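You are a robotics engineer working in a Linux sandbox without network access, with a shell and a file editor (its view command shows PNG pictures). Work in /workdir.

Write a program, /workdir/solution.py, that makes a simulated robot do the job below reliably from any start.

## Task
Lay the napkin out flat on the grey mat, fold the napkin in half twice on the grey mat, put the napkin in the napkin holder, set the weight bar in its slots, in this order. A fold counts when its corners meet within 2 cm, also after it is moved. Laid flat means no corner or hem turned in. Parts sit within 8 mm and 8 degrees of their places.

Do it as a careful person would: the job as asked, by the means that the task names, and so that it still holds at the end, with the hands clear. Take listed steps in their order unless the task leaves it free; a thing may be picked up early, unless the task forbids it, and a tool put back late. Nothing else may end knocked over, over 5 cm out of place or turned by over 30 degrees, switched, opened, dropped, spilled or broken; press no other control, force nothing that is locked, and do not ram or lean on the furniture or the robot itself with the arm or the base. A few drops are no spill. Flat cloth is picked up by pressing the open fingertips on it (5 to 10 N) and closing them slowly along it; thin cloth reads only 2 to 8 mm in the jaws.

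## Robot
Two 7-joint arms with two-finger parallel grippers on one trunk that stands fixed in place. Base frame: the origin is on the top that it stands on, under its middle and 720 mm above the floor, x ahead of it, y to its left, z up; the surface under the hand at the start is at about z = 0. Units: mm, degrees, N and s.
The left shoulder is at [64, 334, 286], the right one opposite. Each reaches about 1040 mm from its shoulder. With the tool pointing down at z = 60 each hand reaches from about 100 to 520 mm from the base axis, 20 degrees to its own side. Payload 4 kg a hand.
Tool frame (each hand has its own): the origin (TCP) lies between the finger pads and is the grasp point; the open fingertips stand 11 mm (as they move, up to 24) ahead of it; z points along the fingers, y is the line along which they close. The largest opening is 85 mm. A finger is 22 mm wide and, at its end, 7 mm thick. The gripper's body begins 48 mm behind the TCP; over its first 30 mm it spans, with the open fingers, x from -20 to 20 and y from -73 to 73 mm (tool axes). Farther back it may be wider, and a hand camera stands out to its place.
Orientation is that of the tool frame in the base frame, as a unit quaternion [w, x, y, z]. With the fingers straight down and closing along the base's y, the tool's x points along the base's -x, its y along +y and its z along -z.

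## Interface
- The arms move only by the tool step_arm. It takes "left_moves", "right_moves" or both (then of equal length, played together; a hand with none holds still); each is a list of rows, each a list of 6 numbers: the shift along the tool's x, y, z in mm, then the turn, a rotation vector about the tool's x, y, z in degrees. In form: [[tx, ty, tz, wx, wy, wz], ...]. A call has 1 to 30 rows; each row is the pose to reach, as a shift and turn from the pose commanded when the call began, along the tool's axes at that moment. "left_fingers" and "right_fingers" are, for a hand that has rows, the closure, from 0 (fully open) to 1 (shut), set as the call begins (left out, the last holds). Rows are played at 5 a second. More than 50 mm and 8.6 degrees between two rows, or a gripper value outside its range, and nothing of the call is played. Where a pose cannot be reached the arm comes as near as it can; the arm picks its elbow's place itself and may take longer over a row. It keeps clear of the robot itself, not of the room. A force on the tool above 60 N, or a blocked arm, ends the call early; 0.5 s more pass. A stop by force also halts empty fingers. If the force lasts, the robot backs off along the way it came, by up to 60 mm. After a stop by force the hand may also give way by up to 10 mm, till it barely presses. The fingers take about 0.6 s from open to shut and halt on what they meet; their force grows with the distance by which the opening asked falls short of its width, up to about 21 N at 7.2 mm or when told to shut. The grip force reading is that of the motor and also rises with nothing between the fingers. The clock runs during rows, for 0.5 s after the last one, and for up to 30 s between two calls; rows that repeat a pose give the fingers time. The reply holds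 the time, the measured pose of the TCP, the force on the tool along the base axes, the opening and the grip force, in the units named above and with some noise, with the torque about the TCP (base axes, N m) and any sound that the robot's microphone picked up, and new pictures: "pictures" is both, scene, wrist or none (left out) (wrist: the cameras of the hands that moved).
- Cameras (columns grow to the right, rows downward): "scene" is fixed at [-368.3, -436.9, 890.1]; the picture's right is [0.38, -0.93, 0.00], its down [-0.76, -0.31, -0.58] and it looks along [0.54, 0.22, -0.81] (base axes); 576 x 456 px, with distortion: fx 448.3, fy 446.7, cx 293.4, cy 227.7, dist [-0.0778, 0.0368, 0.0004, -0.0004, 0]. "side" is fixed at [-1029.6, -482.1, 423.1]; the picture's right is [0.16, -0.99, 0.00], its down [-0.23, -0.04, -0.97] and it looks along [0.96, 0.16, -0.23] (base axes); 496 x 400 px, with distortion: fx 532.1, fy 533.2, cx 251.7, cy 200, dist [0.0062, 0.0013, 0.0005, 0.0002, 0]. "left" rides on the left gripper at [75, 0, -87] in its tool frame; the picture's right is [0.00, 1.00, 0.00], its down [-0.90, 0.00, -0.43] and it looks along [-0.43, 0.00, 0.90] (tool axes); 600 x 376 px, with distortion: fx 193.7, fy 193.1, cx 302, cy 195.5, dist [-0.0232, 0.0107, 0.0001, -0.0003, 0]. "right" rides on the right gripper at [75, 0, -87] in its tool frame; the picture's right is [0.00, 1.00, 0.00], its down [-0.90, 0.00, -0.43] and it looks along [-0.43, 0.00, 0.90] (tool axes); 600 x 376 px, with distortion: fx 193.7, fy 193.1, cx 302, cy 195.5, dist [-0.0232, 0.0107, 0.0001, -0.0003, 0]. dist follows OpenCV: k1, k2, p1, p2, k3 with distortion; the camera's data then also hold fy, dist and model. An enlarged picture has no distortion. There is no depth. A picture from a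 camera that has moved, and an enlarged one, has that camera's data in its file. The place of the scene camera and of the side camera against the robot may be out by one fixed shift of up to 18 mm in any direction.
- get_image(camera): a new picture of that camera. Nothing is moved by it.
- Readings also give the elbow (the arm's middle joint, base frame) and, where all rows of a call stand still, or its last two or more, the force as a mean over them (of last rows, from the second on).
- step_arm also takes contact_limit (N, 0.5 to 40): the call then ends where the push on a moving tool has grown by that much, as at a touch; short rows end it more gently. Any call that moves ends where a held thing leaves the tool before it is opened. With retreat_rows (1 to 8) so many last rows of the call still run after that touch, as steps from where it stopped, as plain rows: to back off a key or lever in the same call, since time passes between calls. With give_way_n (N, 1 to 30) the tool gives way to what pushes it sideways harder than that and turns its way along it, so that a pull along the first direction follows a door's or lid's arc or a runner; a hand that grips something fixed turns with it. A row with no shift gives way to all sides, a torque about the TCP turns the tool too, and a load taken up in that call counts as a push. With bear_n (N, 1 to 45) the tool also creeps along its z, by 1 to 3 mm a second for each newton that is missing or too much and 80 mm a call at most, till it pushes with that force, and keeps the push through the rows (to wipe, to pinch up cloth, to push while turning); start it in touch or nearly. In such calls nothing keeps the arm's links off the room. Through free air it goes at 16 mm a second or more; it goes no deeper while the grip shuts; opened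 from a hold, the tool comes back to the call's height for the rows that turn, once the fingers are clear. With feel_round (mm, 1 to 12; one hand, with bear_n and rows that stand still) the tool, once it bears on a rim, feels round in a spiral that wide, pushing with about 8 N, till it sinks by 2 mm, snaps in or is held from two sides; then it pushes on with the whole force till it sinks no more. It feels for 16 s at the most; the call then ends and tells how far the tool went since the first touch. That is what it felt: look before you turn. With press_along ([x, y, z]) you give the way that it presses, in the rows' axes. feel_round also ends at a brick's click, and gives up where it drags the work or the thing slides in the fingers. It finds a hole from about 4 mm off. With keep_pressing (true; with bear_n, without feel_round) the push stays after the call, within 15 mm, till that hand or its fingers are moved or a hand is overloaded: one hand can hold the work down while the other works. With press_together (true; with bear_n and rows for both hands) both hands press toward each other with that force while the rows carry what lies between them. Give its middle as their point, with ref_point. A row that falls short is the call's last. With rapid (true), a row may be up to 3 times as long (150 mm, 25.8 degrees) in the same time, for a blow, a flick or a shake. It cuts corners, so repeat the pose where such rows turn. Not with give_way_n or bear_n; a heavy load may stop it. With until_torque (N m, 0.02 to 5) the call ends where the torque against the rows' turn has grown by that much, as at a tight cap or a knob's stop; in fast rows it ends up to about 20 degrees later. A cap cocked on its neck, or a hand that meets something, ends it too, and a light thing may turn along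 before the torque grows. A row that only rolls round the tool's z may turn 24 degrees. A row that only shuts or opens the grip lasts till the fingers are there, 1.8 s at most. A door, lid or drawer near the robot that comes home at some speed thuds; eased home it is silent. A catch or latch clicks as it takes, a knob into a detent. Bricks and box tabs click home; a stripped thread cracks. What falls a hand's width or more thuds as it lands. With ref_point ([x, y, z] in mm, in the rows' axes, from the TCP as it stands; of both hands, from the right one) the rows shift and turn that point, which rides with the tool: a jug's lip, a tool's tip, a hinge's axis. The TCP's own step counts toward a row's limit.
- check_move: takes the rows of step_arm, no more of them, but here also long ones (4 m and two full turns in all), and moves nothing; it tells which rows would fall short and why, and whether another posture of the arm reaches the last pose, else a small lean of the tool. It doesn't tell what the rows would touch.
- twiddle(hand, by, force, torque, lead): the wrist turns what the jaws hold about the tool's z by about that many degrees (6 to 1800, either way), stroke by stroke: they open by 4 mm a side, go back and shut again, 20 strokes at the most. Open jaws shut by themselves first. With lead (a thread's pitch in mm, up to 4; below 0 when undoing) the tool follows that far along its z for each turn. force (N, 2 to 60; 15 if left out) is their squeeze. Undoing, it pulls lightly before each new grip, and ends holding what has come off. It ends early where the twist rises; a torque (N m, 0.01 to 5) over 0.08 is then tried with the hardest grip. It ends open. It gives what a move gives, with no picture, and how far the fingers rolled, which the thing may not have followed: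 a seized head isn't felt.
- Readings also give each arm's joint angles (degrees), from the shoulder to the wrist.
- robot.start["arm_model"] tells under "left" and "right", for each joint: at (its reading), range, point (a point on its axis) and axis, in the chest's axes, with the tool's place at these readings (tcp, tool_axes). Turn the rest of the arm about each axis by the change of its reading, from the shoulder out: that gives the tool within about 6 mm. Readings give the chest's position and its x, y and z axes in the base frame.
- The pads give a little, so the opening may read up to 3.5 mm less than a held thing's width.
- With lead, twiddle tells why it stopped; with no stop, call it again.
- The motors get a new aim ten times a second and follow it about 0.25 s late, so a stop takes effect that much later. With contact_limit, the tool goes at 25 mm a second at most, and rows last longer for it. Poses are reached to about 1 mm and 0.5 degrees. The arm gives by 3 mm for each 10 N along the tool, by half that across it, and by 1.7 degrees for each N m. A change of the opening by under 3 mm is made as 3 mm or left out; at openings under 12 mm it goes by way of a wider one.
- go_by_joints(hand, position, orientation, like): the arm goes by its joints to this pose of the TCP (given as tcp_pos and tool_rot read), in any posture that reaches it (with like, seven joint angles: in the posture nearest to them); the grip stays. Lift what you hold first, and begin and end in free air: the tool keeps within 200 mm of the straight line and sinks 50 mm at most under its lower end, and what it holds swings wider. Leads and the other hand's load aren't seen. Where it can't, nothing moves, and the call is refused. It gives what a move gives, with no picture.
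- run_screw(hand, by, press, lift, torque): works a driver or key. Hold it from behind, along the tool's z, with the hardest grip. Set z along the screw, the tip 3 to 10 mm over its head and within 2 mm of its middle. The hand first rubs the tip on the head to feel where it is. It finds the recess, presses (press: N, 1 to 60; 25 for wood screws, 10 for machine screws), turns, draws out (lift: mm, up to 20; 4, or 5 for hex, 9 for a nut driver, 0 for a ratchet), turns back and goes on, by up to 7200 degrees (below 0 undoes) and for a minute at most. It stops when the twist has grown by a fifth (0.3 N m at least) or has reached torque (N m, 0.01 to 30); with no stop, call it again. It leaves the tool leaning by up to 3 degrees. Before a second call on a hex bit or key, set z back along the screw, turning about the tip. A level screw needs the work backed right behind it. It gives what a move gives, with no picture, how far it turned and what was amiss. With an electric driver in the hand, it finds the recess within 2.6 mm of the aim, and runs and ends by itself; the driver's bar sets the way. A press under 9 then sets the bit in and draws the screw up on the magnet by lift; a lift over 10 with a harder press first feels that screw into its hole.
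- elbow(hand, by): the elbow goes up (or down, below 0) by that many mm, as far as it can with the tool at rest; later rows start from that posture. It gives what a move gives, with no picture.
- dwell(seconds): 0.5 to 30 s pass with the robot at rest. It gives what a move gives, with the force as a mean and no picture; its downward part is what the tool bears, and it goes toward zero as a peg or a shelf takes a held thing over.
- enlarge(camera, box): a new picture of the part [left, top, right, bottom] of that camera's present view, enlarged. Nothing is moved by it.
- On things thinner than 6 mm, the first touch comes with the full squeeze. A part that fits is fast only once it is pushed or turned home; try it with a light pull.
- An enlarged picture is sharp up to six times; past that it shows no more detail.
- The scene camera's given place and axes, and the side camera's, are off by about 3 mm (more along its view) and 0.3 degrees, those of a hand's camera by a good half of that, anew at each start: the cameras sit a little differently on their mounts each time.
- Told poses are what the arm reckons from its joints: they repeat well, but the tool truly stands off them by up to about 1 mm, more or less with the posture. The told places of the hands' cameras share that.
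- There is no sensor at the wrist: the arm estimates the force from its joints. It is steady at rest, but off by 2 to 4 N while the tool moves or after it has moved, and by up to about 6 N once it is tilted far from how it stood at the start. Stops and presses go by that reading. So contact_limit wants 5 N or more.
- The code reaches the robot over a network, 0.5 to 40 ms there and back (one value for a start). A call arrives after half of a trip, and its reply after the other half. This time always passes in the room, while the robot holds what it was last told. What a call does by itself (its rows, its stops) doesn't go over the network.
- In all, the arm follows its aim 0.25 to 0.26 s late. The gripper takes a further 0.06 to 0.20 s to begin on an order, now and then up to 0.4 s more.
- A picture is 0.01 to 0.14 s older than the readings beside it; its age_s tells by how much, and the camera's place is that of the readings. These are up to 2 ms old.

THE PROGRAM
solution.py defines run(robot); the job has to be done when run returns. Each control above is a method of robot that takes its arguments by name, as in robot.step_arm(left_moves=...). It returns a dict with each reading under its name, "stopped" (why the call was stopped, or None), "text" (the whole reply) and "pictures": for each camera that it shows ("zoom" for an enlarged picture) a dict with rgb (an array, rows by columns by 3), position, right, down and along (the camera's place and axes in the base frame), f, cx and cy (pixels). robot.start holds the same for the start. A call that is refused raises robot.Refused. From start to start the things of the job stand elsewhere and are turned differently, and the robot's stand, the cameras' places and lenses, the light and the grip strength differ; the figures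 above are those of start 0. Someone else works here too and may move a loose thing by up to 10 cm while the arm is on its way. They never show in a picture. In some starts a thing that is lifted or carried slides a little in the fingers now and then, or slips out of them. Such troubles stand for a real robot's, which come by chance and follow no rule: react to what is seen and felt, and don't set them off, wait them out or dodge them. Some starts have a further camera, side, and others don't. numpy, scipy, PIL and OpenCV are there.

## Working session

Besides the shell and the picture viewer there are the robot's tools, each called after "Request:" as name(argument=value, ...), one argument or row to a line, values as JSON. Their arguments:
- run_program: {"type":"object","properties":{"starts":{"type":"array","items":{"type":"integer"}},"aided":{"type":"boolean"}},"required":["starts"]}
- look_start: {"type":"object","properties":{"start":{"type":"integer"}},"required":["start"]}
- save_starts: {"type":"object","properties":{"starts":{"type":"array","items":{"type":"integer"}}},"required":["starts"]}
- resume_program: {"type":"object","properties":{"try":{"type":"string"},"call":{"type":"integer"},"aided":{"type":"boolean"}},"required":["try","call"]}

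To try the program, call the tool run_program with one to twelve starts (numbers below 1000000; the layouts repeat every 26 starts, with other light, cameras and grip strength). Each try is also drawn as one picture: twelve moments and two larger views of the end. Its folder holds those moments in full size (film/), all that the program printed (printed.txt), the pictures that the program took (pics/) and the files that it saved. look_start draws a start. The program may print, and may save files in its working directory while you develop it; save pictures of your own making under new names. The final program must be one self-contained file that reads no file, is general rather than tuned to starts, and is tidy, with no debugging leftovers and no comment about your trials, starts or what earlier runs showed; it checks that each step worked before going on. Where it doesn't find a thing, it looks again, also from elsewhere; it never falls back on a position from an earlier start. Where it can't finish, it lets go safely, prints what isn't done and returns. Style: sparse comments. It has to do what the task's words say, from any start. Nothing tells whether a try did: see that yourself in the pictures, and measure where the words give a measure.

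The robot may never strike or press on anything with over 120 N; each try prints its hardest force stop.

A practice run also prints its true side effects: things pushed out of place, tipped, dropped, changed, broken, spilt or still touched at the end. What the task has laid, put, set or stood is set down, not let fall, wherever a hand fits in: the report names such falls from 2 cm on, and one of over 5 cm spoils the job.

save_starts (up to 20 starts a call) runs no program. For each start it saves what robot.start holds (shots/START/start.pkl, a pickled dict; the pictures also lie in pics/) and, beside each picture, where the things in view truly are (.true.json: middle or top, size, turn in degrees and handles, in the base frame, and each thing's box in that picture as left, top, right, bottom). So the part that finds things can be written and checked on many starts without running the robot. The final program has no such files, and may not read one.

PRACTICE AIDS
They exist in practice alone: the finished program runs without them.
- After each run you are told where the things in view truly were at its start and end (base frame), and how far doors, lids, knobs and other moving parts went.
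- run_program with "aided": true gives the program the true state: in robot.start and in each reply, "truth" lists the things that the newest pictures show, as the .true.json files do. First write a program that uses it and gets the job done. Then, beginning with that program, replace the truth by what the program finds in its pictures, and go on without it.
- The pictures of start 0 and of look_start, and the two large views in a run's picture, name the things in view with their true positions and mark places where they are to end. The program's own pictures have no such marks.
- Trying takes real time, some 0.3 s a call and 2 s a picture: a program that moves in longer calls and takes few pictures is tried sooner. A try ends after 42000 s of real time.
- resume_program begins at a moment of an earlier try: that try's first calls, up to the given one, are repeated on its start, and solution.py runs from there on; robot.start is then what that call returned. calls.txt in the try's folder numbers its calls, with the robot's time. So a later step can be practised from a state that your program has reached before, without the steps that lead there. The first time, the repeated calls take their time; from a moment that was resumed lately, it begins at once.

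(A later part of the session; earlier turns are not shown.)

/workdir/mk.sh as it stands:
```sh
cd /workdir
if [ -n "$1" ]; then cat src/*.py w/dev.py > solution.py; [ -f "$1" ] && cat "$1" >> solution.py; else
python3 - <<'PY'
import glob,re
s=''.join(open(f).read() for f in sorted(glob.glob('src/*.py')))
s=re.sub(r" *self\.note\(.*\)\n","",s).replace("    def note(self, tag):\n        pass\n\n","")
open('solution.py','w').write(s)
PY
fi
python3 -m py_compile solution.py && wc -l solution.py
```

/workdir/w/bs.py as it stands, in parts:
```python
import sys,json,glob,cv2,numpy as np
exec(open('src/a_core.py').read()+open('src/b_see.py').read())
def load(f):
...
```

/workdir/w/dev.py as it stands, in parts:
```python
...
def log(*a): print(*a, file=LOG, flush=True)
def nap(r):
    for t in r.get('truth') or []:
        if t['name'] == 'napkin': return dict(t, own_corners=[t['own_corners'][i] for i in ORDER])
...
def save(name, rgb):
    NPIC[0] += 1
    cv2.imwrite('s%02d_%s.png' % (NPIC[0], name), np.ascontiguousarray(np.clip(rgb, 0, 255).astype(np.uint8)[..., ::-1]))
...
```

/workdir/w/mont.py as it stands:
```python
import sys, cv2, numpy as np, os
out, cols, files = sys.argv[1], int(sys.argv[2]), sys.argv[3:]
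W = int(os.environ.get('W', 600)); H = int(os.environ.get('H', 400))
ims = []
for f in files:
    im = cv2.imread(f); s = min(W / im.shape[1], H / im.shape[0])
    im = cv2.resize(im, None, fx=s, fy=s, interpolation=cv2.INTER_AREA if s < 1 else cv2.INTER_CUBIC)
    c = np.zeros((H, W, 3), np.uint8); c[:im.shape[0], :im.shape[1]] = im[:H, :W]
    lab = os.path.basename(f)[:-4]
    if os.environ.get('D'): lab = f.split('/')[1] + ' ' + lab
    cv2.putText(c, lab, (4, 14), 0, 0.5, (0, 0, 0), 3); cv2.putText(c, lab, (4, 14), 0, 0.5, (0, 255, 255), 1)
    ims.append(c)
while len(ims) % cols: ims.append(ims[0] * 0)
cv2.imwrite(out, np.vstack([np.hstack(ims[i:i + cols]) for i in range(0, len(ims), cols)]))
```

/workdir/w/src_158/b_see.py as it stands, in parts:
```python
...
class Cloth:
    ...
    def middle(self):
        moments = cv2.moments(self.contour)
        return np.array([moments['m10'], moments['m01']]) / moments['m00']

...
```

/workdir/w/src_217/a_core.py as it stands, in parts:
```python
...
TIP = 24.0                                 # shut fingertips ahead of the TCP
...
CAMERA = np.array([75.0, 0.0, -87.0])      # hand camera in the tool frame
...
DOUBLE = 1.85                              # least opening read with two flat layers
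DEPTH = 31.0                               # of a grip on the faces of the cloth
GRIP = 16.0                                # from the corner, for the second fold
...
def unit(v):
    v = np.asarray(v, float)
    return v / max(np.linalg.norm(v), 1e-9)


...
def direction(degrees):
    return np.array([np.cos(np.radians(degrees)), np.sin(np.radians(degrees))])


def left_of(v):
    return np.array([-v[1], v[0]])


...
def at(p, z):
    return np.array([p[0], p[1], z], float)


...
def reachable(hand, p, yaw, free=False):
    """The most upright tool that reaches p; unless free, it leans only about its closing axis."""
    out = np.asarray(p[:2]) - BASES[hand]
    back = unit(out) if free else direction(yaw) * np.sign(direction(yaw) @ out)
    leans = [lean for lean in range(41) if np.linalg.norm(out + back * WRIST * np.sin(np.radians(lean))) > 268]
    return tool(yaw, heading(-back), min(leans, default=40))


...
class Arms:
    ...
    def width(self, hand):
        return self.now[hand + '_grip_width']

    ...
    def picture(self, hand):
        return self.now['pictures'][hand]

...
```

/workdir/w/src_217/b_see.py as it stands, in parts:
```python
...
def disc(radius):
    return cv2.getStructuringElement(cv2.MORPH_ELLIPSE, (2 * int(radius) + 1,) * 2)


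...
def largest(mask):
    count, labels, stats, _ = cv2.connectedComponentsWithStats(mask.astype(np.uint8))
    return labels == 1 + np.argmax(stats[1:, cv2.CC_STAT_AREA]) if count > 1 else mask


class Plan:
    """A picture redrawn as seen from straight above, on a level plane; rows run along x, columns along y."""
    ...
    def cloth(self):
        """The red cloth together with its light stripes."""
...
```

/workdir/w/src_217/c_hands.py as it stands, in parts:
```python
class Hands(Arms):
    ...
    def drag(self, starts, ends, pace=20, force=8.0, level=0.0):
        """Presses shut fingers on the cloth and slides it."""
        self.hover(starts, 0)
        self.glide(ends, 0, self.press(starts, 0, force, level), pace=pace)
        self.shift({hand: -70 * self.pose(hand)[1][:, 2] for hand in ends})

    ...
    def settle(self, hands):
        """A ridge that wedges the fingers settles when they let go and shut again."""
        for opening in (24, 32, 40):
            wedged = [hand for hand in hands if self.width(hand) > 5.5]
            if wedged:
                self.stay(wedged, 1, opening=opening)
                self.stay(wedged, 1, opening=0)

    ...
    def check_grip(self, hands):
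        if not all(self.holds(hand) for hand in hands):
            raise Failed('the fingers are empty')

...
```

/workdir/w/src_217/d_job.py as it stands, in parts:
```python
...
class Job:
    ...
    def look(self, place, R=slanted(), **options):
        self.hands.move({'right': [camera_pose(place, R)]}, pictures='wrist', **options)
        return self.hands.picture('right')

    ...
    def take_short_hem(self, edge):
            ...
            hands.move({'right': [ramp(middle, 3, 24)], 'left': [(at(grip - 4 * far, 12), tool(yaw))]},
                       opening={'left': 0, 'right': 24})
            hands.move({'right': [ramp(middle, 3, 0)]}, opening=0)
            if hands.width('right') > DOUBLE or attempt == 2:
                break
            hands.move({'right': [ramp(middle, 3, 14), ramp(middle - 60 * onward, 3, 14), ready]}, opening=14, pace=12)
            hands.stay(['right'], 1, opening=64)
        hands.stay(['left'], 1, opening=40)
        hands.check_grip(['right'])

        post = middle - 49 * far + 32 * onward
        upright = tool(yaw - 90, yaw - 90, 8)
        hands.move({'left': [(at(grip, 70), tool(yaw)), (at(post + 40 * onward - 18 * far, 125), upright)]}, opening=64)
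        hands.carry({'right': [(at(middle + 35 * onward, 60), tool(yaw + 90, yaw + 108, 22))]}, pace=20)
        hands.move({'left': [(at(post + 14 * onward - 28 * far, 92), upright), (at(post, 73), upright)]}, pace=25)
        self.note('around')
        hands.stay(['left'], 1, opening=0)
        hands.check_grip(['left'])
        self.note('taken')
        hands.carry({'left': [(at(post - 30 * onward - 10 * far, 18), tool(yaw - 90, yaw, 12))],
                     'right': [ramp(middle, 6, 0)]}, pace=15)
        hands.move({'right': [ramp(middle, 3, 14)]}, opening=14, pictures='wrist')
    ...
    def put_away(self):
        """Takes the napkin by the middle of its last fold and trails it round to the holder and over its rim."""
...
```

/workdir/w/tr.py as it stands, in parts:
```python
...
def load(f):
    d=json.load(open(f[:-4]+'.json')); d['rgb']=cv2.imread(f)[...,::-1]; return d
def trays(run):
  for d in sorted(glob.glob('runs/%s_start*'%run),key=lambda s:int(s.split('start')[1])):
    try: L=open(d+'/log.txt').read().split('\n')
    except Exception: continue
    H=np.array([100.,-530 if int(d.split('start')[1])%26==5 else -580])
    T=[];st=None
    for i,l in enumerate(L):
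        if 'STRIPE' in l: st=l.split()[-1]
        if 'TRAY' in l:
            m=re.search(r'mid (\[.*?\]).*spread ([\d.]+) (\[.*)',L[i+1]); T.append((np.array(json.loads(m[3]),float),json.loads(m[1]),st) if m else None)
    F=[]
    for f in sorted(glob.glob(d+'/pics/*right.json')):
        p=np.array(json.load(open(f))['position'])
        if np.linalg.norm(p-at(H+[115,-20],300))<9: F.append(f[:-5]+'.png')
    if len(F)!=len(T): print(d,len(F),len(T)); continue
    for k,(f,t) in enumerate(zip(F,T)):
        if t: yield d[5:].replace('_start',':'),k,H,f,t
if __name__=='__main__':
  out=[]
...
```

```bash
cd /workdir && cat w/tr.py | head -30; cat > w/tl.py <<'EOF'
import sys,glob,json,re,os
exec(open('w/tr.py').read().split("if __name__")[0])
END217={193:(103,-580),194:(97,-581),195:(98,-580),196:(100,-577),197:(98,-581),198:(104,-577),199:(87,-583),200:(95,-577),201:(102,-587),202:(103,-576),203:(106,-588),204:(101,-578)}
rows=[]
for run in sys.argv[1:]:
  for d in sorted(glob.glob('runs/%s_start*'%run)):
    st=int(d.split('start')[1]); H=np.array([100,-530 if st%26==5 else -580.])
    f=None
    for j in sorted(glob.glob(d+'/pics/*right.json')):
        c=json.load(open(j)); p=c['position']
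        if abs(p[0]-H[0]-297)<95 and abs(p[1]-H[1]+117)<20 and 110<p[2]<150 and abs(c['right'][1])>0.85 and abs(c['right'][2])>0.3: f=j
    if not f: continue
    pic=load(f.replace('.json','.png')) if False else dict(json.load(open(f)),rgb=cv2.imread(f.replace('.json','.png'))[...,::-1])
    r,dn,al=(np.array(pic[k]) for k in('right','down','along'))
    R=np.array([-0.9031*dn-0.4295*al,r,-0.4295*dn+0.9031*al]).T
    tip=np.array(pic['position'])-R@CAMERA+TIP*R[:,2]; back=-unit(R[:2,1])
    m=tip[:2]+140*back; P=Plan(pic,m-150,m+150,6.0,0.75,fingers=True); mask=largest(P.cloth()); o=P.xy[mask]-tip[:2]
    a,s=o@back,o@left_of(back)
    band=s[np.abs(a-140)<15]; mid=np.percentile(band,(2,98)).mean()
    ends=[np.percentile(a[np.abs(s-mid-k)<15],99.5) for k in(-60,0,60)]
    if os.path.exists(d+'/log.txt'):
        T=[np.array(eval(x))[:2]-H for x in re.findall(r'TRAY.*truth (\[.*\])',open(d+'/log.txt').read())]
        if not T: continue
    else: T=[np.array(END217[st])-H]
    print(d[5:],'ends',np.round(ends),'mid %.0f'%mid,'first',T[0],'last',T[-1],len(T)); rows.append([*ends,mid,*T[0],*T[-1]])
    im=np.clip(P.rgb,0,255).astype(np.uint8); im[mask&~(cv2.erode(mask.astype(np.uint8),disc(1))>0)]=(0,255,0); cv2.imwrite('w/tl_%s.png'%d[5:],im[::-1,::-1,::-1])
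A=np.array(rows); np.save('w/tl.npy',A); print(A.mean(0).round(1),A.std(0).round(1)); print(np.corrcoef(A.T).round(2))
EOF
python3 w/tl.py 185 187 191 209 216 217
```

```text
import sys,re,glob,json,numpy as np,cv2,pickle
exec(''.join(open(f).read() for f in sorted(glob.glob('src/*.py'))))
def load(f):
    d=json.load(open(f[:-4]+'.json')); d['rgb']=cv2.imread(f)[...,::-1]; return d
def trays(run):
  for d in sorted(glob.glob('runs/%s_start*'%run),key=lambda s:int(s.split('start')[1])):
    try: L=open(d+'/log.txt').read().split('\n')
    except Exception: continue
    H=np.array([100.,-530 if int(d.split('start')[1])%26==5 else -580])
    T=[];st=None
    for i,l in enumerate(L):
        if 'STRIPE' in l: st=l.split()[-1]
        if 'TRAY' in l:
            m=re.search(r'mid (\[.*?\]).*spread ([\d.]+) (\[.*)',L[i+1]); T.append((np.array(json.loads(m[3]),float),json.loads(m[1]),st) if m else None)
    F=[]
    for f in sorted(glob.glob(d+'/pics/*right.json')):
        p=np.array(json.load(open(f))['position'])
        if np.linalg.norm(p-at(H+[115,-20],300))<9: F.append(f[:-5]+'.png')
    if len(F)!=len(T): print(d,len(F),len(T)); continue
    for k,(f,t) in enumerate(zip(F,T)):
        if t: yield d[5:].replace('_start',':'),k,H,f,t
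if __name__=='__main__':
  out=[]
  for run in sys.argv[1:]:
    for name,k,H,f,(c,mid,st) in trays(run):
        plan=Plan(load(f),H-170,H+170,8.0,1.0); m=plan.pile()&(np.abs(plan.xy-H)<113).all(-1); cl=Cloth(plan,m)
        corner,far=cl.square[2],cl.far; inward=left_of(far)
        Ls=[(corner-plan.edge(m,corner+a*inward,-far))@far for a in (35,50,70)]
        out.append((k,(corner-c[1][:2])@far,*Ls,(corner-c[0][:2])@far))
  o=np.array(out); print(len(o))
187_start136 ends [163. 155. 171.] mid 22 first [-7.  6.] last [-2.  4.] 2
187_start137 ends [156. 153. 157.] mid 11 first [-10.  -1.] last [-8. -1.] 2
187_start138 ends [161. 154. 158.] mid 18 first [-7.  3.] last [-4.  3.] 2
187_start139 ends [146. 142. 151.] mid 5 first [-29.  -5.] last [-26.  -6.] 3
187_start140 ends [163. 158. 163.] mid 8 first [-4.  2.] last [-2.  1.] 2
187_start141 ends [164. 158. 163.] mid 6 first [-6.  0.] last [1. 0.] 2
187_start142 ends [162. 154. 161.] mid 13 first [-2.  0.] last [2. 1.] 2
187_start143 ends [169. 160. 159.] mid 13 first [-3.  0.] last [1. 0.] 3
191_start144 ends [157. 154. 163.] mid 4 first [-9.  1.] last [-5.  0.] 2
191_start145 ends [159. 155. 158.] mid -1 first [-10.   1.] last [-6.  1.] 2
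191_start146 ends [167. 161. 171.] mid 12 first [-5. -8.] last [-1. -8.] 2
191_start147 ends [169. 161. 170.] mid 9 first [-9. -6.] last [-5. -6.] 3
191_start148 ends [168. 158. 158.] mid 10 first [-3.  2.] last [1. 2.] 2
191_start149 ends [159. 158. 163.] mid 13 first [2. 1.] last [5. 1.] 2
191_start150 ends [159. 154. 158.] mid 11 first [-4.  5.] last [-1.  5.] 2
191_start151 ends [177. 170. 177.] mid 11 first [-9. -6.] last [-3. -6.] 3
191_start152 ends [166. 159. 157.] mid 15 first [-5.  2.] last [-2.  2.] 3
191_start153 ends [157. 147. 159.] mid 12 first [-1.  5.] last [3. 4.] 2
191_start154 ends [158. 153. 155.] mid 10 first [-7. -1.] last [-4. -2.] 4
191_start155 ends [161. 151. 161.] mid 20 first [ 0. -2.] last [ 4. -6.] 2
209_start170 ends [157. 156. 159.] mid 1 first [-12.  -3.] last [-7. -4.] 2
209_start171 ends [149. 151. 166.] mid -4 first [-6.  0.] last [-4. -1.] 2
209_start172 ends [162. 150. 154.] mid 19 first [-6.  0.] last [-3.  0.] 3
209_start173 ends [161. 150. 150.] mid 13 first [-8. -5.] last [-1. -6.] 2
209_start174 ends [160. 154. 155.] mid 6 first [-6.  4.] last [1. 4.] 2
209_start175 ends [159. 156. 163.] mid 8 first [-9.  0.] last [-8.  0.] 2
209_start176 ends [165. 156. 168.] mid 9 first [-3.  7.] last [3. 7.] 2
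209_start177 ends [178. 168. 186.] mid 12 first [12.  2.] last [12.  2.] 1
209_start178 ends [163. 154. 170.] mid 1 first [-1.  3.] last [5. 3.] 2
209_start179 ends [163. 155. 159.] mid 22 first [-3.  6.] last [3. 4.] 2
209_start180 ends [173. 163. 171.] mid 10 first [-7. -4.] last [-1. -3.] 4
209_start181 ends [159. 148. 151.] mid 18 first [-1.  5.] last [7. 4.] 2
216_start177 ends [165. 155. 161.] mid 15 first [-3. -4.] last [ 0. -4.] 2
216_start182 ends [161. 152. 153.] mid 8 first [-3. 10.] last [ 3. 10.] 2
216_start183 ends [170. 164. 168.] mid 12 first [-9. -8.] last [-2. -9.] 2
216_start184 ends [158. 150. 150.] mid 4 first [-5.  8.] last [-2.  8.] 2
216_start185 ends [158. 151. 161.] mid 14 first [-9. -7.] last [-4. -7.] 3
216_start186 ends [159. 153. 154.] mid 16 first [ 1. -3.] last [ 6. -3.] 2
216_start187 ends [164. 158. 165.] mid 12 first [-9.  0.] last [-6.  0.] 2
216_start188 ends [159. 152. 158.] mid 15 first [-8.  5.] last [-6.  5.] 2
216_start189 ends [159. 153. 157.] mid 9 first [-6.  2.] last [-2.  1.] 2
216_start190 ends [160. 157. 168.] mid 7 first [-1.  4.] last [6. 4.] 2
216_start191 ends [150. 152. 164.] mid -7 first [-6. -7.] last [-4. -7.] 2
216_start192 ends [161. 159. 170.] mid 5 first [-7.  3.] last [-3.  3.] 2
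217_start193 ends [160. 155. 165.] mid 12 first [3. 0.] last [3. 0.] 1
217_start194 ends [160. 156. 167.] mid 12 first [-3. -1.] last [-3. -1.] 1
217_start195 ends [160. 157. 166.] mid 6 first [-2.  0.] last [-2.  0.] 1
217_start196 ends [160. 154. 158.] mid 9 first [0. 3.] last [0. 3.] 1
217_start197 ends [160. 154. 161.] mid 15 first [-2. -1.] last [-2. -1.] 1
217_start198 ends [165. 154. 152.] mid 10 first [4. 3.] last [4. 3.] 1
217_start199 ends [152. 153. 167.] mid -2 first [-13.  -3.] last [-13.  -3.] 1
217_start200 ends [151. 150. 154.] mid 3 first [-5.  3.] last [-5.  3.] 1
217_start201 ends [165. 161. 172.] mid 9 first [ 2. -7.] last [ 2. -7.] 1
217_start202 ends [158. 152. 155.] mid 19 first [3. 4.] last [3. 4.] 1
217_start203 ends [171. 162. 171.] mid 11 first [ 6. -8.] last [ 6. -8.] 1
217_start204 ends [160. 152. 158.] mid 10 first [1. 2.] last [1. 2.] 1
[ 1.614e+02  1.552e+02  1.618e+02  1.000e+01 -4.400e+00  2.000e-01
 -1.200e+00 -1.000e-01] [6.  4.9 7.2 6.  5.7 4.3 5.6 4.3]
[[ 1.    0.83  0.54  0.37  0.41 -0.16  0.5  -0.12]
 [ 0.83  1.    0.76  0.03  0.29 -0.3   0.32 -0.25]
 [ 0.54  0.76  1.   -0.13  0.23 -0.32  0.21 -0.3 ]
 [ 0.37  0.03 -0.13  1.    0.29  0.12  0.35  0.08]
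 [ 0.41  0.29  0.23  0.29  1.    0.23  0.91  0.25]
 [-0.16 -0.3  -0.32  0.12  0.23  1.    0.27  0.98]
 [ 0.5   0.32  0.21  0.35  0.91  0.27  1.    0.28]
 [-0.12 -0.25 -0.3   0.08  0.25  0.98  0.28  1.  ]]
```

```bash
cd /workdir && python3 - <<'EOF'
import numpy as np
A=np.load('w/tl.npy'); A=A[(A[:,6]>-20)&(A[:,6]<11)]
print(len(A))
X=np.c_[A[:,:3].mean(1)-159,A[:,0]-A[:,2],A[:,3]-10,(A[:,0]+A[:,2])/2-A[:,1]-6,np.ones(len(A))]
for n,y in(('x',A[:,6]),('y',A[:,7])):
    for cols in([0,1,2,3,4],[0,1,2,4],[1,2,4],[2,4],[0,4]):
        b=np.linalg.lstsq(X[:,cols],y,rcond=None)[0]; print(n,cols,b.round(2),y.std().round(1),(y-X[:,cols]@b).std().round(1))
print((np.hypot(A[:,6],A[:,7])>8).mean())
EOF
D=1 W=300 H=300 python3 w/mont.py w/m0.png 4 w/tl_217_start{193,198,199,200,201,203}.png w/tl_216_start{183,190}.png w/tl_191_start{146,147,151}.png w/tl_209_start181.png
```

```text
54
x [0, 1, 2, 3, 4] [ 0.    0.24  0.08  0.6  -1.03] 4.2 3.6
x [0, 1, 2, 4] [ 0.08  0.14  0.18 -0.95] 4.2 3.8
x [1, 2, 4] [ 0.12  0.19 -0.92] 4.2 3.8
x [2, 4] [ 0.25 -0.95] 4.2 3.9
x [0, 4] [ 0.06 -0.97] 4.2 4.2
y [0, 1, 2, 3, 4] [-0.4   0.14 -0.03  0.18  0.13] 4.3 3.9
y [0, 1, 2, 4] [-0.38  0.11 -0.    0.16] 4.3 3.9
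y [1, 2, 4] [ 0.17 -0.05  0.02] 4.3 4.2
y [2, 4] [ 0.04 -0.02] 4.3 4.3
y [0, 4] [-0.4   0.14] 4.3 3.9
0.2037037037037037
```

View /workdir/w/m0.png

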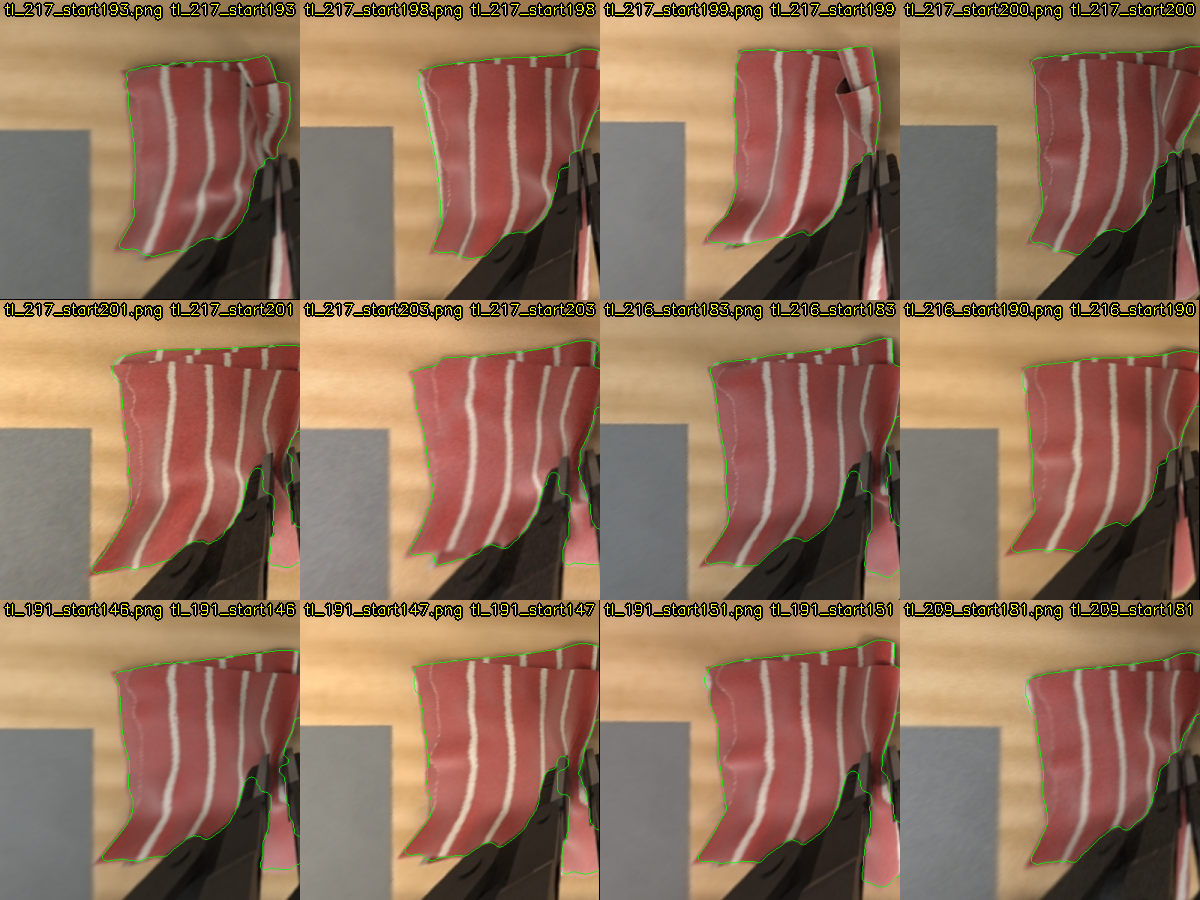

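```bash
cd /workdir && sed -i 's|rows.append(\[\*ends,mid,\*T\[0\],\*T\[-1\]\])|rows.append([*ends,mid,*T[0],*T[-1],*[np.percentile(s[np.abs(a-k)<10],0.5) for k in (30,60,90,120,140)],*[np.percentile(s[np.abs(a-k)<10],99.5) for k in (100,140)]])|' w/tl.py && python3 w/tl.py 185 187 191 209 216 217 >/dev/null; python3 - <<'EOF'
import numpy as np, itertools
A=np.load('w/tl.npy'); A=A[(A[:,6]>-20)&(A[:,6]<11)]
names=['e0','e1','e2','mid','r30','r60','r90','r120','r140','l100','l140']
F=np.c_[A[:,:4],A[:,8:]]; print(F.mean(0).round(1),F.std(0).round(1)); F=F-F.mean(0)
for n,y in(('x',A[:,6]),('y',A[:,7])):
  for k in (1,2,3):
    R=[]
    for cols in itertools.combinations(range(len(names)),k):
        X=np.c_[F[:,cols],np.ones(len(F))]; b=np.linalg.lstsq(X,y,rcond=None)[0]; h=np.einsum('ij,ji->i',X,np.linalg.pinv(X))
        R.append((np.sqrt((((y-X@b)/(1-h))**2).mean()).round(2),[names[c] for c in cols],b.round(2).tolist()))
    for r in sorted(R)[:2]: print(n,r)
EOF
```

```text
[161.4 155.3 161.6  10.  -92.5 -90.6 -89.9 -88.8 -87.1  95.7 107.2] [5.3 4.3 6.3 6.1 4.  4.2 4.7 5.3 5.7 4.9 7.9]
x (np.float64(3.58), ['l100'], [0.48, -0.94])
x (np.float64(3.86), ['r30'], [0.49, -0.94])
x (np.float64(3.38), ['e0', 'l100'], [0.25, 0.49, -0.94])
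x (np.float64(3.46), ['r120', 'l100'], [0.21, 0.41, -0.94])
x (np.float64(3.22), ['e0', 'r30', 'l100'], [0.28, 0.33, 0.37, -0.94])
x (np.float64(3.29), ['e0', 'r60', 'l100'], [0.24, 0.23, 0.42, -0.94])
y (np.float64(3.87), ['r30'], [0.55, -0.02])
y (np.float64(4.09), ['e2'], [-0.29, -0.02])
y (np.float64(3.67), ['r30', 'r120'], [1.1, -0.5, -0.02])
y (np.float64(3.68), ['mid', 'r30'], [-0.29, 0.83, -0.02])
y (np.float64(3.5), ['e2', 'r60', 'r120'], [-0.23, 1.52, -1.06, -0.02])
y (np.float64(3.54), ['e2', 'r30', 'r120'], [-0.2, 1.0, -0.52, -0.02])
```

```bash
cd /workdir && grep -n "^put_away\|TRAY\|TRUE folds 2\|X drift" runs/216_start183/log.txt | cut -c1-230; python3 - <<'EOF'
import numpy as np,re,glob,json
R=[]
for run in (185,187,191,209,216):
  for d in sorted(glob.glob('runs/%d_start*'%run)):
    L=open(d+'/log.txt').read(); st=int(d.split('start')[1]); H=np.array([100,-530 if st%26==5 else -580.])
    m=re.search(r'^put_away.* r(\[.*?\]) F.*w([\d.]+) \| (\[\[.*?\]\]).*\n  X drift ([-\d.]+)/([-\d.]+)',L,re.M)
    T=re.findall(r'TRAY.*\n.*mid (\[.*?\]).*spread [\d.]+ (\[.*)',L)
    if not m or not T: continue
    s=re.search(r'X steer (-?\d+)',L); s=int(s[1]) if s else 0
    tip=np.array(json.loads(m[1])); c=np.array(json.loads(m[3]))-tip
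    mid=np.array(json.loads(T[-1][0]))[:2]-H; C=np.array(json.loads(T[-1][1]))[:,:2]-H
    if mid[0]<-20: continue
    R.append([*c[0,:2],*c[3,:2],float(m[2]),float(m[4]),float(m[5]),mid[0],mid[1]-0.8*s,*C[0]-[0,0.5*s],*C[1]-[0,0.5*s]])
A=np.array(R); print(len(A)); n='c0x c0y c3x c3y w dr tdr X Y C0x C0y C1x C1y'.split(); print(n); print(A.mean(0).round(1)); print(A.std(0).round(1))
K=np.corrcoef(A.T).round(2); print(K[7]); print(K[8]); print(K[9]); print(K[10])
EOF
```

```text
160:   TRUE folds 2 open 0.27 top 34.0 mid [310.0, -20.0, 5.0] d03 4 d12 9 spread 10.0 [[401,63,1],[398,64,10],[402,69,4],[404,65,2]]
165:put_away:12      t236.1 r466 l[380,-10,396] F[0,0,1] w85.2 r[380,-401,198] F[2,1,0] w0.0 | [[401,63,1],[398,64,10],[402,69,4],[404,65,2]] 0.27 34.0
179:put_away:24      t257.9 r524 l[380,-10,396] F[0,0,1] w85.2 r[396,-649,27] F[2,1,0] w9.3 | [[472,-471,1],[469,-492,8],[470,-473,7],[475,-469,1]] 0.26 44.0
180:  X drift 5.1/1.0
181:put_away:25      t263.5 r552 l[380,-10,396] F[0,0,1] w85.2 r[72,-583,36] F[0,1,-1] w2.4 | [[216,-684,25],[204,-678,14],[216,-680,29],[217,-688,29]] 0.23 55.0
185:put_away:2       t264.5 r557 l[380,-10,396] F[-1,0,1] w85.2 r[23,-581,27] F[1,0,-2] w2.4 | [[179,-683,5],[158,-678,12],[180,-679,13],[181,-687,5]] 0.24 47.0
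186:put_away:1       t265.6 r561 l[380,-10,396] F[0,0,1] w85.2 r[23,-580,27] F[0,1,-2] w38.4 | [[178,-683,5],[158,-678,12],[180,-679,13],[181,-687,5]] 0.25 37.0
188:put_away:3       t268.7 r564 l[380,-10,396] F[-1,0,1] w85.2 r[81,-681,149] F[0,1,-2] w38.4 | [[178,-683,5],[158,-678,12],[180,-679,13],[181,-687,5]] 0.25 35.0
190:   TRAY middle [  90.6 -587.9] turn -0.1 len [207.0, 174.0, 191.0, 195.0] sides [213.0, 169.0, 193.0, 202.0] area 0.275 truth [91.0, -588.0, 9.0]
191:   TRUE folds 2 open 0.25 top 35.0 mid [91.0, -588.0, 9.0] d03 5 d12 22 spread 25.7 [[178,-683,5],[158,-678,12],[180,-679,13],[181,-687,5]]
200:   TRAY middle [  99.6 -587.1] turn 1.3 len [205.0, 179.0, 183.0, 196.0] sides [212.0, 166.0, 192.0, 204.0] area 0.281 truth [98.0, -589.0, 9.0]
201:   TRUE folds 2 open 0.26 top 38.0 mid [98.0, -589.0, 9.0] d03 7 d12 16 spread 17.5 [[178,-683,5],[178,-679,10],[194,-678,10],[184,-687,5]]
55
['c0x', 'c0y', 'c3x', 'c3y', 'w', 'dr', 'tdr', 'X', 'Y', 'C0x', 'C0y', 'C1x', 'C1y']
[ 75.5 169.9  79.1 172.2   4.    4.1   2.   -0.2   0.2  89.8 -88.5  83.5
 -85.1]
[7.3 6.1 6.5 6.8 2.9 2.4 2.9 4.3 3.7 5.6 5.5 6.1 5.7]
[-0.04  0.33 -0.27  0.25 -0.14  0.25  0.19  1.    0.26  0.68  0.13  0.58
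  0.11]
[-0.1  -0.09 -0.12 -0.03 -0.58  0.06  0.24  0.26  1.    0.6   0.82  0.24
  0.75]
[-0.1   0.42 -0.14  0.38 -0.43  0.15  0.11  0.68  0.6   1.    0.54  0.31
  0.42]
[-0.14 -0.1  -0.02 -0.05 -0.41 -0.08  0.06  0.13  0.82  0.54  1.    0.34
  0.75]
```

```bash
cd /workdir && python3 - <<'EOF'
import numpy as np,re,glob,json
R=[]
for run in (181,185,187,191,209,216):
  for d in sorted(glob.glob('runs/%d_start*'%run)):
    L=open(d+'/log.txt').read(); st=int(d.split('start')[1]); H=np.array([100,-530 if st%26==5 else -580.])
    m=re.search(r'^put_away.* r(\[.*?\]) F.*w([\d.]+) \| (\[\[.*?\]\]).*\n  X drift ([-\d.]+)/([-\d.]+)',L,re.M)
    T=re.findall(r'TRAY middle.*turn ([-\d.]+).*\n.*mid (\[.*?\]).*spread ([\d.]+) (\[.*)',L)
    if not m or not T: continue
    p=re.findall(r'^(?:pinch|settle):1 .* r(\[.*?\]) F.*? w([\d.]+) \| (\[\[.*?\]\])',L[:m.start()],re.M)[-1]
    s=re.search(r'X steer (-?\d+)',L); s=int(s[1]) if s else 0
    mid=np.array(json.loads(T[-1][1]))[:2]-H
    c=np.array(json.loads(p[2]))-json.loads(p[0])
    R.append((float(m[2]),float(p[1]),mid[0],mid[1]-0.8*s,float(T[-1][0]),c[0,0],c[0,1],c[1,1],float(T[0][2]),float(T[-1][2]),d[5:]))
for r in sorted(R): print(*['%.1f'%v for v in r[:2]],*['%4.0f'%v for v in r[2:-1]],r[-1])
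A=np.array([r[:-1] for r in R]); A=A[A[:,2]>-20]; print(np.corrcoef(A.T).round(2)[2:4])
EOF
```

```text
1.9 1.9   12    2    2   99  171  149   39   39 209_start177
2.2 2.2    1   -1    1   94  159  145   22   11 185_start114
2.2 9.6    7    0    1   97  162  149   32   15 185_start123
2.3 2.3   -7   -4    1  101  153  148   27   15 209_start170
2.3 2.3   -4   -2    2   92  166  150   25   15 191_start154
2.3 2.3   -2    1    2  105  155  141   24   15 187_start140
2.3 2.3   -2    2    1   97  167  149   26   17 216_start184
2.3 2.3   -2    4    2   85  169  135   32   14 187_start136
2.3 2.3    0    2    0   86  172  152   29   23 181_start94
2.3 2.3    0    6    2   97  166  152   22   14 185_start119
2.3 2.3    1    0    7  106  163  144   28   18 187_start141
2.3 2.3    3    4    2   94  165  148   24   10 216_start182
2.3 2.3    3    7    4   94  163  142   26   10 209_start176
2.3 2.3    4   -6   -3   92  165  156   23   14 191_start155
2.3 2.3    8    0   -2   79  163  144   38   14 185_start112
2.3 2.6   -8    0    2  100  158  144   21   16 209_start175
2.3 4.3  -26   -6   -2   86  154   53  106  100 187_start139
2.3 5.3    1    2    1   91  173  158   30   17 191_start148
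2.3 10.6    0   -1    1   98  160  153   29   20 181_start83
2.4 2.4   -6    1    4  103  158  140   20   10 191_start145
2.4 2.4   -2   -2    1  103  160  146   21   12 185_start115
2.4 2.4   -1    6    1   96  163  143   26   15 185_start116
2.4 2.4    0    2    2   96  167  147   28   14 216_start177
2.4 2.4    1    0    1   93  165  153   23   16 187_start143
2.4 2.4    1    4    5   84  170  151   25   16 209_start174
2.4 2.4    2    1   -0   97  166  147   27   14 187_start142
2.4 2.4    2    1    0   98  166  144   29   16 185_start118
2.4 2.4    3    1   -0   96  162  145   25   16 181_start95
2.4 2.4    3    4    1   86  164  146   27   18 209_start179
2.4 2.4    5    3    3  105  161  148   26    8 209_start178
2.4 2.4    7    4    3   98  163  146   25   18 209_start181
2.4 2.8   -4    0    0   98  158  142   26   19 181_start98
2.4 3.5   -1   -6    3   87  165  144   29   18 209_start173
2.4 9.2   -4   -1    3   95  161  151   24   13 209_start171
2.4 9.2    1    4   -0   97  165  153   26   17 181_start92
2.4 9.9   -3   -3    1  110  154  144   22   16 181_start89
2.4 10.4    6    4    3   98  163  149   28   13 216_start190
2.5 2.5   -4    3    1   92  162  147   25   16 187_start138
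2.5 2.5   -2    1    1   89  165  143   28   14 216_start189
2.5 2.5   -1    2    4   99  163  150   23   12 185_start113
2.5 9.3   -2    2    0   91  166  156   24   14 191_start152
2.7 2.7    7   -4   -2   96  168  150   34   22 181_start90
2.7 3.2   -6   -1   -4   84  160  142   22   10 216_start188
2.7 3.6   -4   -1    3   98  160  145   20   14 216_start191
2.8 2.8   -5    0    2   98  158  130   31   14 191_start144
2.8 2.8    6    3    4   95  162  149   23   12 216_start186
2.8 8.8   -2    0    2   95  166  150   25   13 185_start120
2.9 2.9   -9   -3    2  102  152  130   46   46 181_start91
2.9 2.9   -1    5    1   93  165  148   23   10 191_start150
2.9 2.9    3    4   -1   97  164  144   24   14 191_start153
2.9 3.6   -8   -1   -2   86  155  149   19   12 187_start137
4.7 5.3    5    1   -4   78  173  155   25   14 191_start149
8.0 10.8   -3   -3   -1   83  163  155   34   15 216_start192
8.6 9.4   -6    0    3   92  161  149   32   17 216_start187
8.6 9.4   -3    0   -1   90  165  155   29   16 209_start172
8.7 9.3   -1   -1   -1   82  169  158   31   14 185_start121
9.1 9.6   -4   -1   -1   86  162  145   37   12 216_start185
9.3 9.3   -2   -9    1   96  162  152   26   18 216_start183
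9.7 10.1   -1   -8    1   86  164  151   32   12 191_start146
9.9 9.9    5   -9    2   85  161  156   26   29 185_start122
10.0 10.0   -1   -3    0   96  162  150   32   16 209_start180
10.4 10.4   -5   -9    1   94  161  150   30   15 181_start88
10.4 10.8    6    1    8   77  170  160   34   37 185_start117
10.8 10.8   -5   -6    3   83  167  154   33   15 191_start147
10.8 10.8   -3   -8    0   84  167  155   32   19 181_start96
10.8 10.8   -3   -6   -0   92  164  150   34   12 191_start151
11.2 11.2   13   -7   -1   90  163  151   34   15 181_start93
[[-0.06 -0.03  1.    0.18  0.03 -0.1   0.45  0.28  0.16  0.15]
 [-0.63 -0.51  0.18  1.    0.21  0.15  0.21 -0.22 -0.28 -0.15]]
```

```bash
cd /workdir && python3 - <<'EOF'
import numpy as np,re,glob,json,itertools
R=[]
for run in (181,185,187,191,209,216):
  for d in sorted(glob.glob('runs/%d_start*'%run)):
    L=open(d+'/log.txt').read(); st=int(d.split('start')[1]); H=np.array([100,-530 if st%26==5 else -580.])
    m=re.search(r'^put_away.* r(\[.*?\]) F.*w([\d.]+) \| (\[\[.*?\]\]).*\n  X drift ([-\d.]+)/([-\d.]+)',L,re.M)
    T=re.findall(r'TRAY middle.*turn ([-\d.]+).*\n.*mid (\[.*?\]).*spread ([\d.]+) (\[.*)',L)
    if not m or not T: continue
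    p=re.findall(r'^(?:pinch|settle):1 .* r(\[.*?\]) F.*? w([\d.]+) \| (\[\[.*?\]\])',L[:m.start()],re.M)[-1]
    S=re.findall(r'SEEN.*corners (\[\[.*?\]\]).*square (\[\[.*?\]\])',L[:m.start()])[-1]
    tm=np.array(json.loads(re.findall(r'TRUE.*mid (\[.*?\])',L[:m.start()])[-1]))[:2]
    s=re.search(r'X steer (-?\d+)',L); s=int(s[1]) if s else 0
    mid=np.array(json.loads(T[-1][1]))[:2]-H; tip=np.array(json.loads(p[0]))[:2]
    co=np.array(json.loads(S[0]))-tip; sq=np.array(json.loads(S[1]))-tip
    inw=sq[0]+sq[3]-sq[1]-sq[2]; inw=inw/np.linalg.norm(inw); far=np.array([inw[1],-inw[0]])
    if mid[0]<-20 or float(T[-1][2])>21: continue
    R.append([mid[0],mid[1]-0.8*s,float(m[2])>6,co.mean(0)@inw,co.mean(0)@far,(sq[0]+sq[3])@inw/2,(sq[1]+sq[2])@inw/2,(tm-tip)@inw,(tm-tip)@far,float(m[4])])
A=np.array(R,float); names='thick cen cenf hem fold tmid tmidf drift'.split(); F=A[:,2:]; print(len(A),A.mean(0).round(1),A.std(0).round(1)); F=F-F.mean(0)
for n,y in(('x',A[:,0]),('y',A[:,1])):
  for k in (1,2,3):
    Q=[]
    for cols in itertools.combinations(range(len(names)),k):
        X=np.c_[F[:,cols],np.ones(len(F))]; b=np.linalg.lstsq(X,y,rcond=None)[0]; h=np.einsum('ij,ji->i',X,np.linalg.pinv(X))
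        Q.append((float(np.sqrt((((y-X@b)/(1-h))**2).mean()).round(2)),[names[c] for c in cols],b.round(2).tolist()))
    for r in sorted(Q)[:3]: print(n,r)
EOF
```

```text
60 [-5.000e-01 -1.000e-01  2.000e-01  8.100e+01  5.000e-01  1.727e+02
 -1.180e+01  7.910e+01  7.000e-01  4.100e+00] [4.2 3.8 0.4 3.2 1.2 4.  3.1 2.  2.7 2.3]
x (4.08, ['tmid'], [0.71, -0.53])
x (4.14, ['fold'], [0.43, -0.53])
x (4.23, ['cen'], [0.31, -0.53])
x (4.06, ['tmid', 'drift'], [0.72, 0.36, -0.53])
x (4.1, ['tmid', 'tmidf'], [0.77, -0.24, -0.53])
x (4.12, ['cen', 'hem'], [1.08, -0.68, -0.53])
x (4.09, ['cenf', 'tmid', 'drift'], [0.35, 0.68, 0.44, -0.53])
x (4.1, ['cen', 'hem', 'tmid'], [0.67, -0.56, 0.59, -0.53])
x (4.1, ['hem', 'tmid', 'drift'], [-0.17, 0.92, 0.37, -0.53])
y (3.07, ['thick'], [-5.82, -0.13])
y (3.66, ['tmid'], [0.69, -0.13])
y (3.73, ['fold'], [0.38, -0.13])
y (2.91, ['thick', 'tmidf'], [-6.45, -0.41, -0.13])
y (2.95, ['thick', 'tmid'], [-5.42, 0.49, -0.13])
y (3.02, ['thick', 'cen'], [-5.62, 0.24, -0.13])
y (2.69, ['thick', 'tmid', 'tmidf'], [-6.08, 0.59, -0.48, -0.13])
y (2.82, ['thick', 'fold', 'tmidf'], [-6.12, 0.28, -0.43, -0.13])
y (2.84, ['thick', 'cen', 'tmidf'], [-6.26, 0.24, -0.41, -0.13])
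```

```bash
cd /workdir && sed -n 198,203p runs/216_start183/log.txt | cut -c1-150; grep -n " 28[0-9]\.[0-9] s" runs/216_start183/calls.txt; cat w/e23.py | head -20; cat > w/e24.py <<'EOF'

def run(robot):
    job = Job(robot); h = job.hands; job.holder = np.array([100., -580]), 0.0
    def state(tag):
        job.look(at(job.holder[0] + [115, -20], 300), opening=0); t = nap(h.now)
        log('  X', tag, t['centre'], str(np.array(t['own_corners']).astype(int).tolist()).replace(' ', ''), [u.get('centre') for u in h.now['truth'] if u['name'] == 'napkin holder'])
        save('st', h.picture('right')['rgb'][40:260, 170:450])
    state('start')
    for force, p, d in ((8, (-20, 60), (0, 10)), (16, (-20, 60), (0, 10)), (28, (-20, 60), (0, 10)), (8, (0, 0), (10, 0)), (16, (0, 0), (-10, 0)), (28, (0, 0), (10, 0))):
        start = job.holder[0] + p; R = reachable('right', start + [0, 10], 90, free=True)
        h.drag({'right': (start, R)}, {'right': (start + d, R)}, 3, force, 8.0)
        state('%s %s %s' % (force, p, d))
EOF
sh mk.sh w/e24.py
```

```text
drag:2           t281.1 r584 l[380,-10,396] F[0,0,1] w85.2 r[135,-671,76] F[0,1,0] w0.0 | [[178,-683,5],[178,-679,10],[194,-678,10],[184,-687,5]] 0.26
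look:12          t283.9 r587 l[380,-10,396] F[-1,0,1] w85.2 r[237,-602,167] F[1,1,0] w0.0 | [[178,-683,5],[178,-679,10],[194,-678,10],[184,-687,5]] 0.
   TRAY middle [  99.6 -587.1] turn 1.3 len [205.0, 179.0, 183.0, 196.0] sides [212.0, 166.0, 192.0, 204.0] area 0.281 truth [98.0, -589.0, 9.0]
   TRUE folds 2 open 0.26 top 38.0 mid [98.0, -589.0, 9.0] d03 7 d12 16 spread 17.5 [[178,-683,5],[178,-679,10],[194,-678,10],[184,-687,5]]
   EDGE [ 182. -639.] 180 [ -10.7 -638.6]
  U f3 r est-guess [5, -3] err [-2, -10] stripe 33.94817140207425
143:143 281.1 s step_arm
144:144 283.9 s step_arm
145:145 285.3 s step_arm

def run(robot):
    job = Job(robot); job.parked = True; hands = job.hands; hands.shut = dict.fromkeys(HANDS, True)
    V = variant(); f = lambda v: str(np.round(v).astype(int).tolist()).replace(' ', '')
    def show(tag):
        hands.stay(HANDS, pictures='wrist'); c = np.array(nap(hands.now)['own_corners'], float)
        print(tag, 'L', f(c[3] - c[0]), 'R', f(c[2] - c[1]), end='; ')
    G = dict(globals(), V=V, job=job, hands=hands, show=show)
    exec(open('/workdir/w/par.txt').read(), G)
1493 solution.py
```

Request:
resume_program(
  try="216_start183",
  call=144,
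  aided=true,
)

```text
start 183: the program ran to its end; ended at 351 s after 41 calls; force stops 0; side effects: none; picture: runs/218_start183/film.png
truly, at the start (base frame, mm): napkin middle [239.0, -159.0, 11.0], its own corners [[129.0, 10.0, 8.0], [87.0, -256.0, 1.0], [210.0, -273.0, 13.0], [341.0, -21.0, 1.0]], 53% lying open; grey mat top [182.0, -180.0, 0.0], turned -90.0 degrees; napkin holder top [100.0, -580.0, 4.0], turned -90.0 degrees; weight bar middle [267.0, -630.0, 17.0], turned 90.0 degrees; napkin holder middle [100.0, -580.0, 21.0], turned -90.0 degrees
truly, at the end (base frame, mm): napkin middle [97.0, -582.0, 9.0], its own corners [[179.0, -683.0, 5.0], [179.0, -661.0, 11.0], [195.0, -665.0, 10.0], [184.0, -686.0, 5.0]], 28% lying open; grey mat top [182.0, -180.0, 0.0], turned -90.0 degrees; napkin holder top [100.0, -580.0, 4.0], turned -90.0 degrees; weight bar middle [599.0, -571.0, 17.0], turned -90.0 degrees; napkin holder middle [100.0, -580.0, 21.0], turned -90.0 degrees
```

```bash
cd /workdir && grep "  X" runs/218_start183/log.txt; D=1 W=280 H=220 python3 w/mont.py w/m0.png 4 runs/218_start183/s*_st.png
```

```text
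  X start [98.0, -589.0, 9.0] [[178,-683,5],[178,-679,10],[194,-678,10],[184,-687,5]] [None, [100.0, -580.0, 21.0]]
  X 8 (-20, 60) (0, 10) [97.0, -586.0, 9.0] [[178,-683,5],[176,-671,11],[193,-672,11],[184,-687,5]] [None, [100.0, -580.0, 21.0]]
  X 16 (-20, 60) (0, 10) [97.0, -584.0, 9.0] [[178,-683,5],[176,-666,11],[192,-669,12],[184,-686,5]] [None, [100.0, -580.0, 21.0]]
  X 28 (-20, 60) (0, 10) [97.0, -581.0, 9.0] [[178,-683,5],[178,-658,11],[193,-664,11],[184,-686,5]] [None, [100.0, -580.0, 21.0]]
  X 8 (0, 0) (10, 0) [98.0, -582.0, 9.0] [[179,-683,5],[184,-658,11],[195,-664,10],[184,-686,5]] [None, [100.0, -580.0, 21.0]]
  X 16 (0, 0) (-10, 0) [96.0, -582.0, 9.0] [[178,-683,5],[178,-657,11],[194,-663,10],[184,-686,5]] [None, [100.0, -580.0, 21.0]]
  X 28 (0, 0) (10, 0) [97.0, -582.0, 9.0] [[179,-683,5],[179,-661,11],[195,-665,10],[184,-686,5]] [None, [100.0, -580.0, 21.0]]
```

View /workdir/w/m0.png

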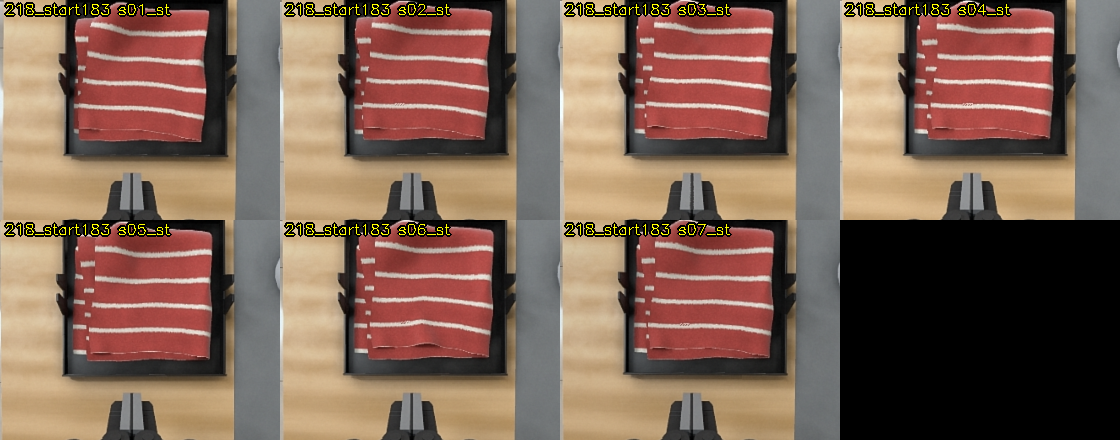

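```bash
cd /workdir && python3 - <<'PY'
s=open('src/d_job.py').read()
old='''        hands.check_grip(['right'])

        def stations(course, *places):
            goal = centre - 78 * direction(yaw) + 2 * direction(yaw + 90)
'''
new='''        hands.check_grip(['right'])

        def stations(course, *places):
            # Held by a ridge that wedges the fingers, the napkin comes to lie more to the right.
            goal = centre - 77.5 * direction(yaw) + (7 if hands.width('right') > WEDGED else 1) * direction(yaw + 90)
'''
assert old in s or new in s
open('src/d_job.py','w').write(s.replace(old,new))
s=open('src/c_hands.py').read(); open('src/c_hands.py','w').write(s.replace("self.width(hand) > 5.5","self.width(hand) > WEDGED"))
s=open('src/a_core.py').read()
if 'WEDGED' not in s:
    s=s.replace("DEPTH = 31.0 ","WEDGED = 5.5                               # least opening read with a ridge that stands crosswise\nDEPTH = 31.0 ")
open('src/a_core.py','w').write(s)
PY
sh mk.sh && diff solution.py w/final_217.py
```

```text
1246 solution.py
24d23
< WEDGED = 5.5                               # least opening read with a ridge that stands crosswise
558c557
<             wedged = [hand for hand in hands if self.width(hand) > WEDGED]
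---
>             wedged = [hand for hand in hands if self.width(hand) > 5.5]
990,991c989
<             # Held by a ridge that wedges the fingers, the napkin comes to lie more to the right.
<             goal = centre - 77.5 * direction(yaw) + (7 if hands.width('right') > WEDGED else 1) * direction(yaw + 90)
---
>             goal = centre - 78 * direction(yaw) + 2 * direction(yaw + 90)
```

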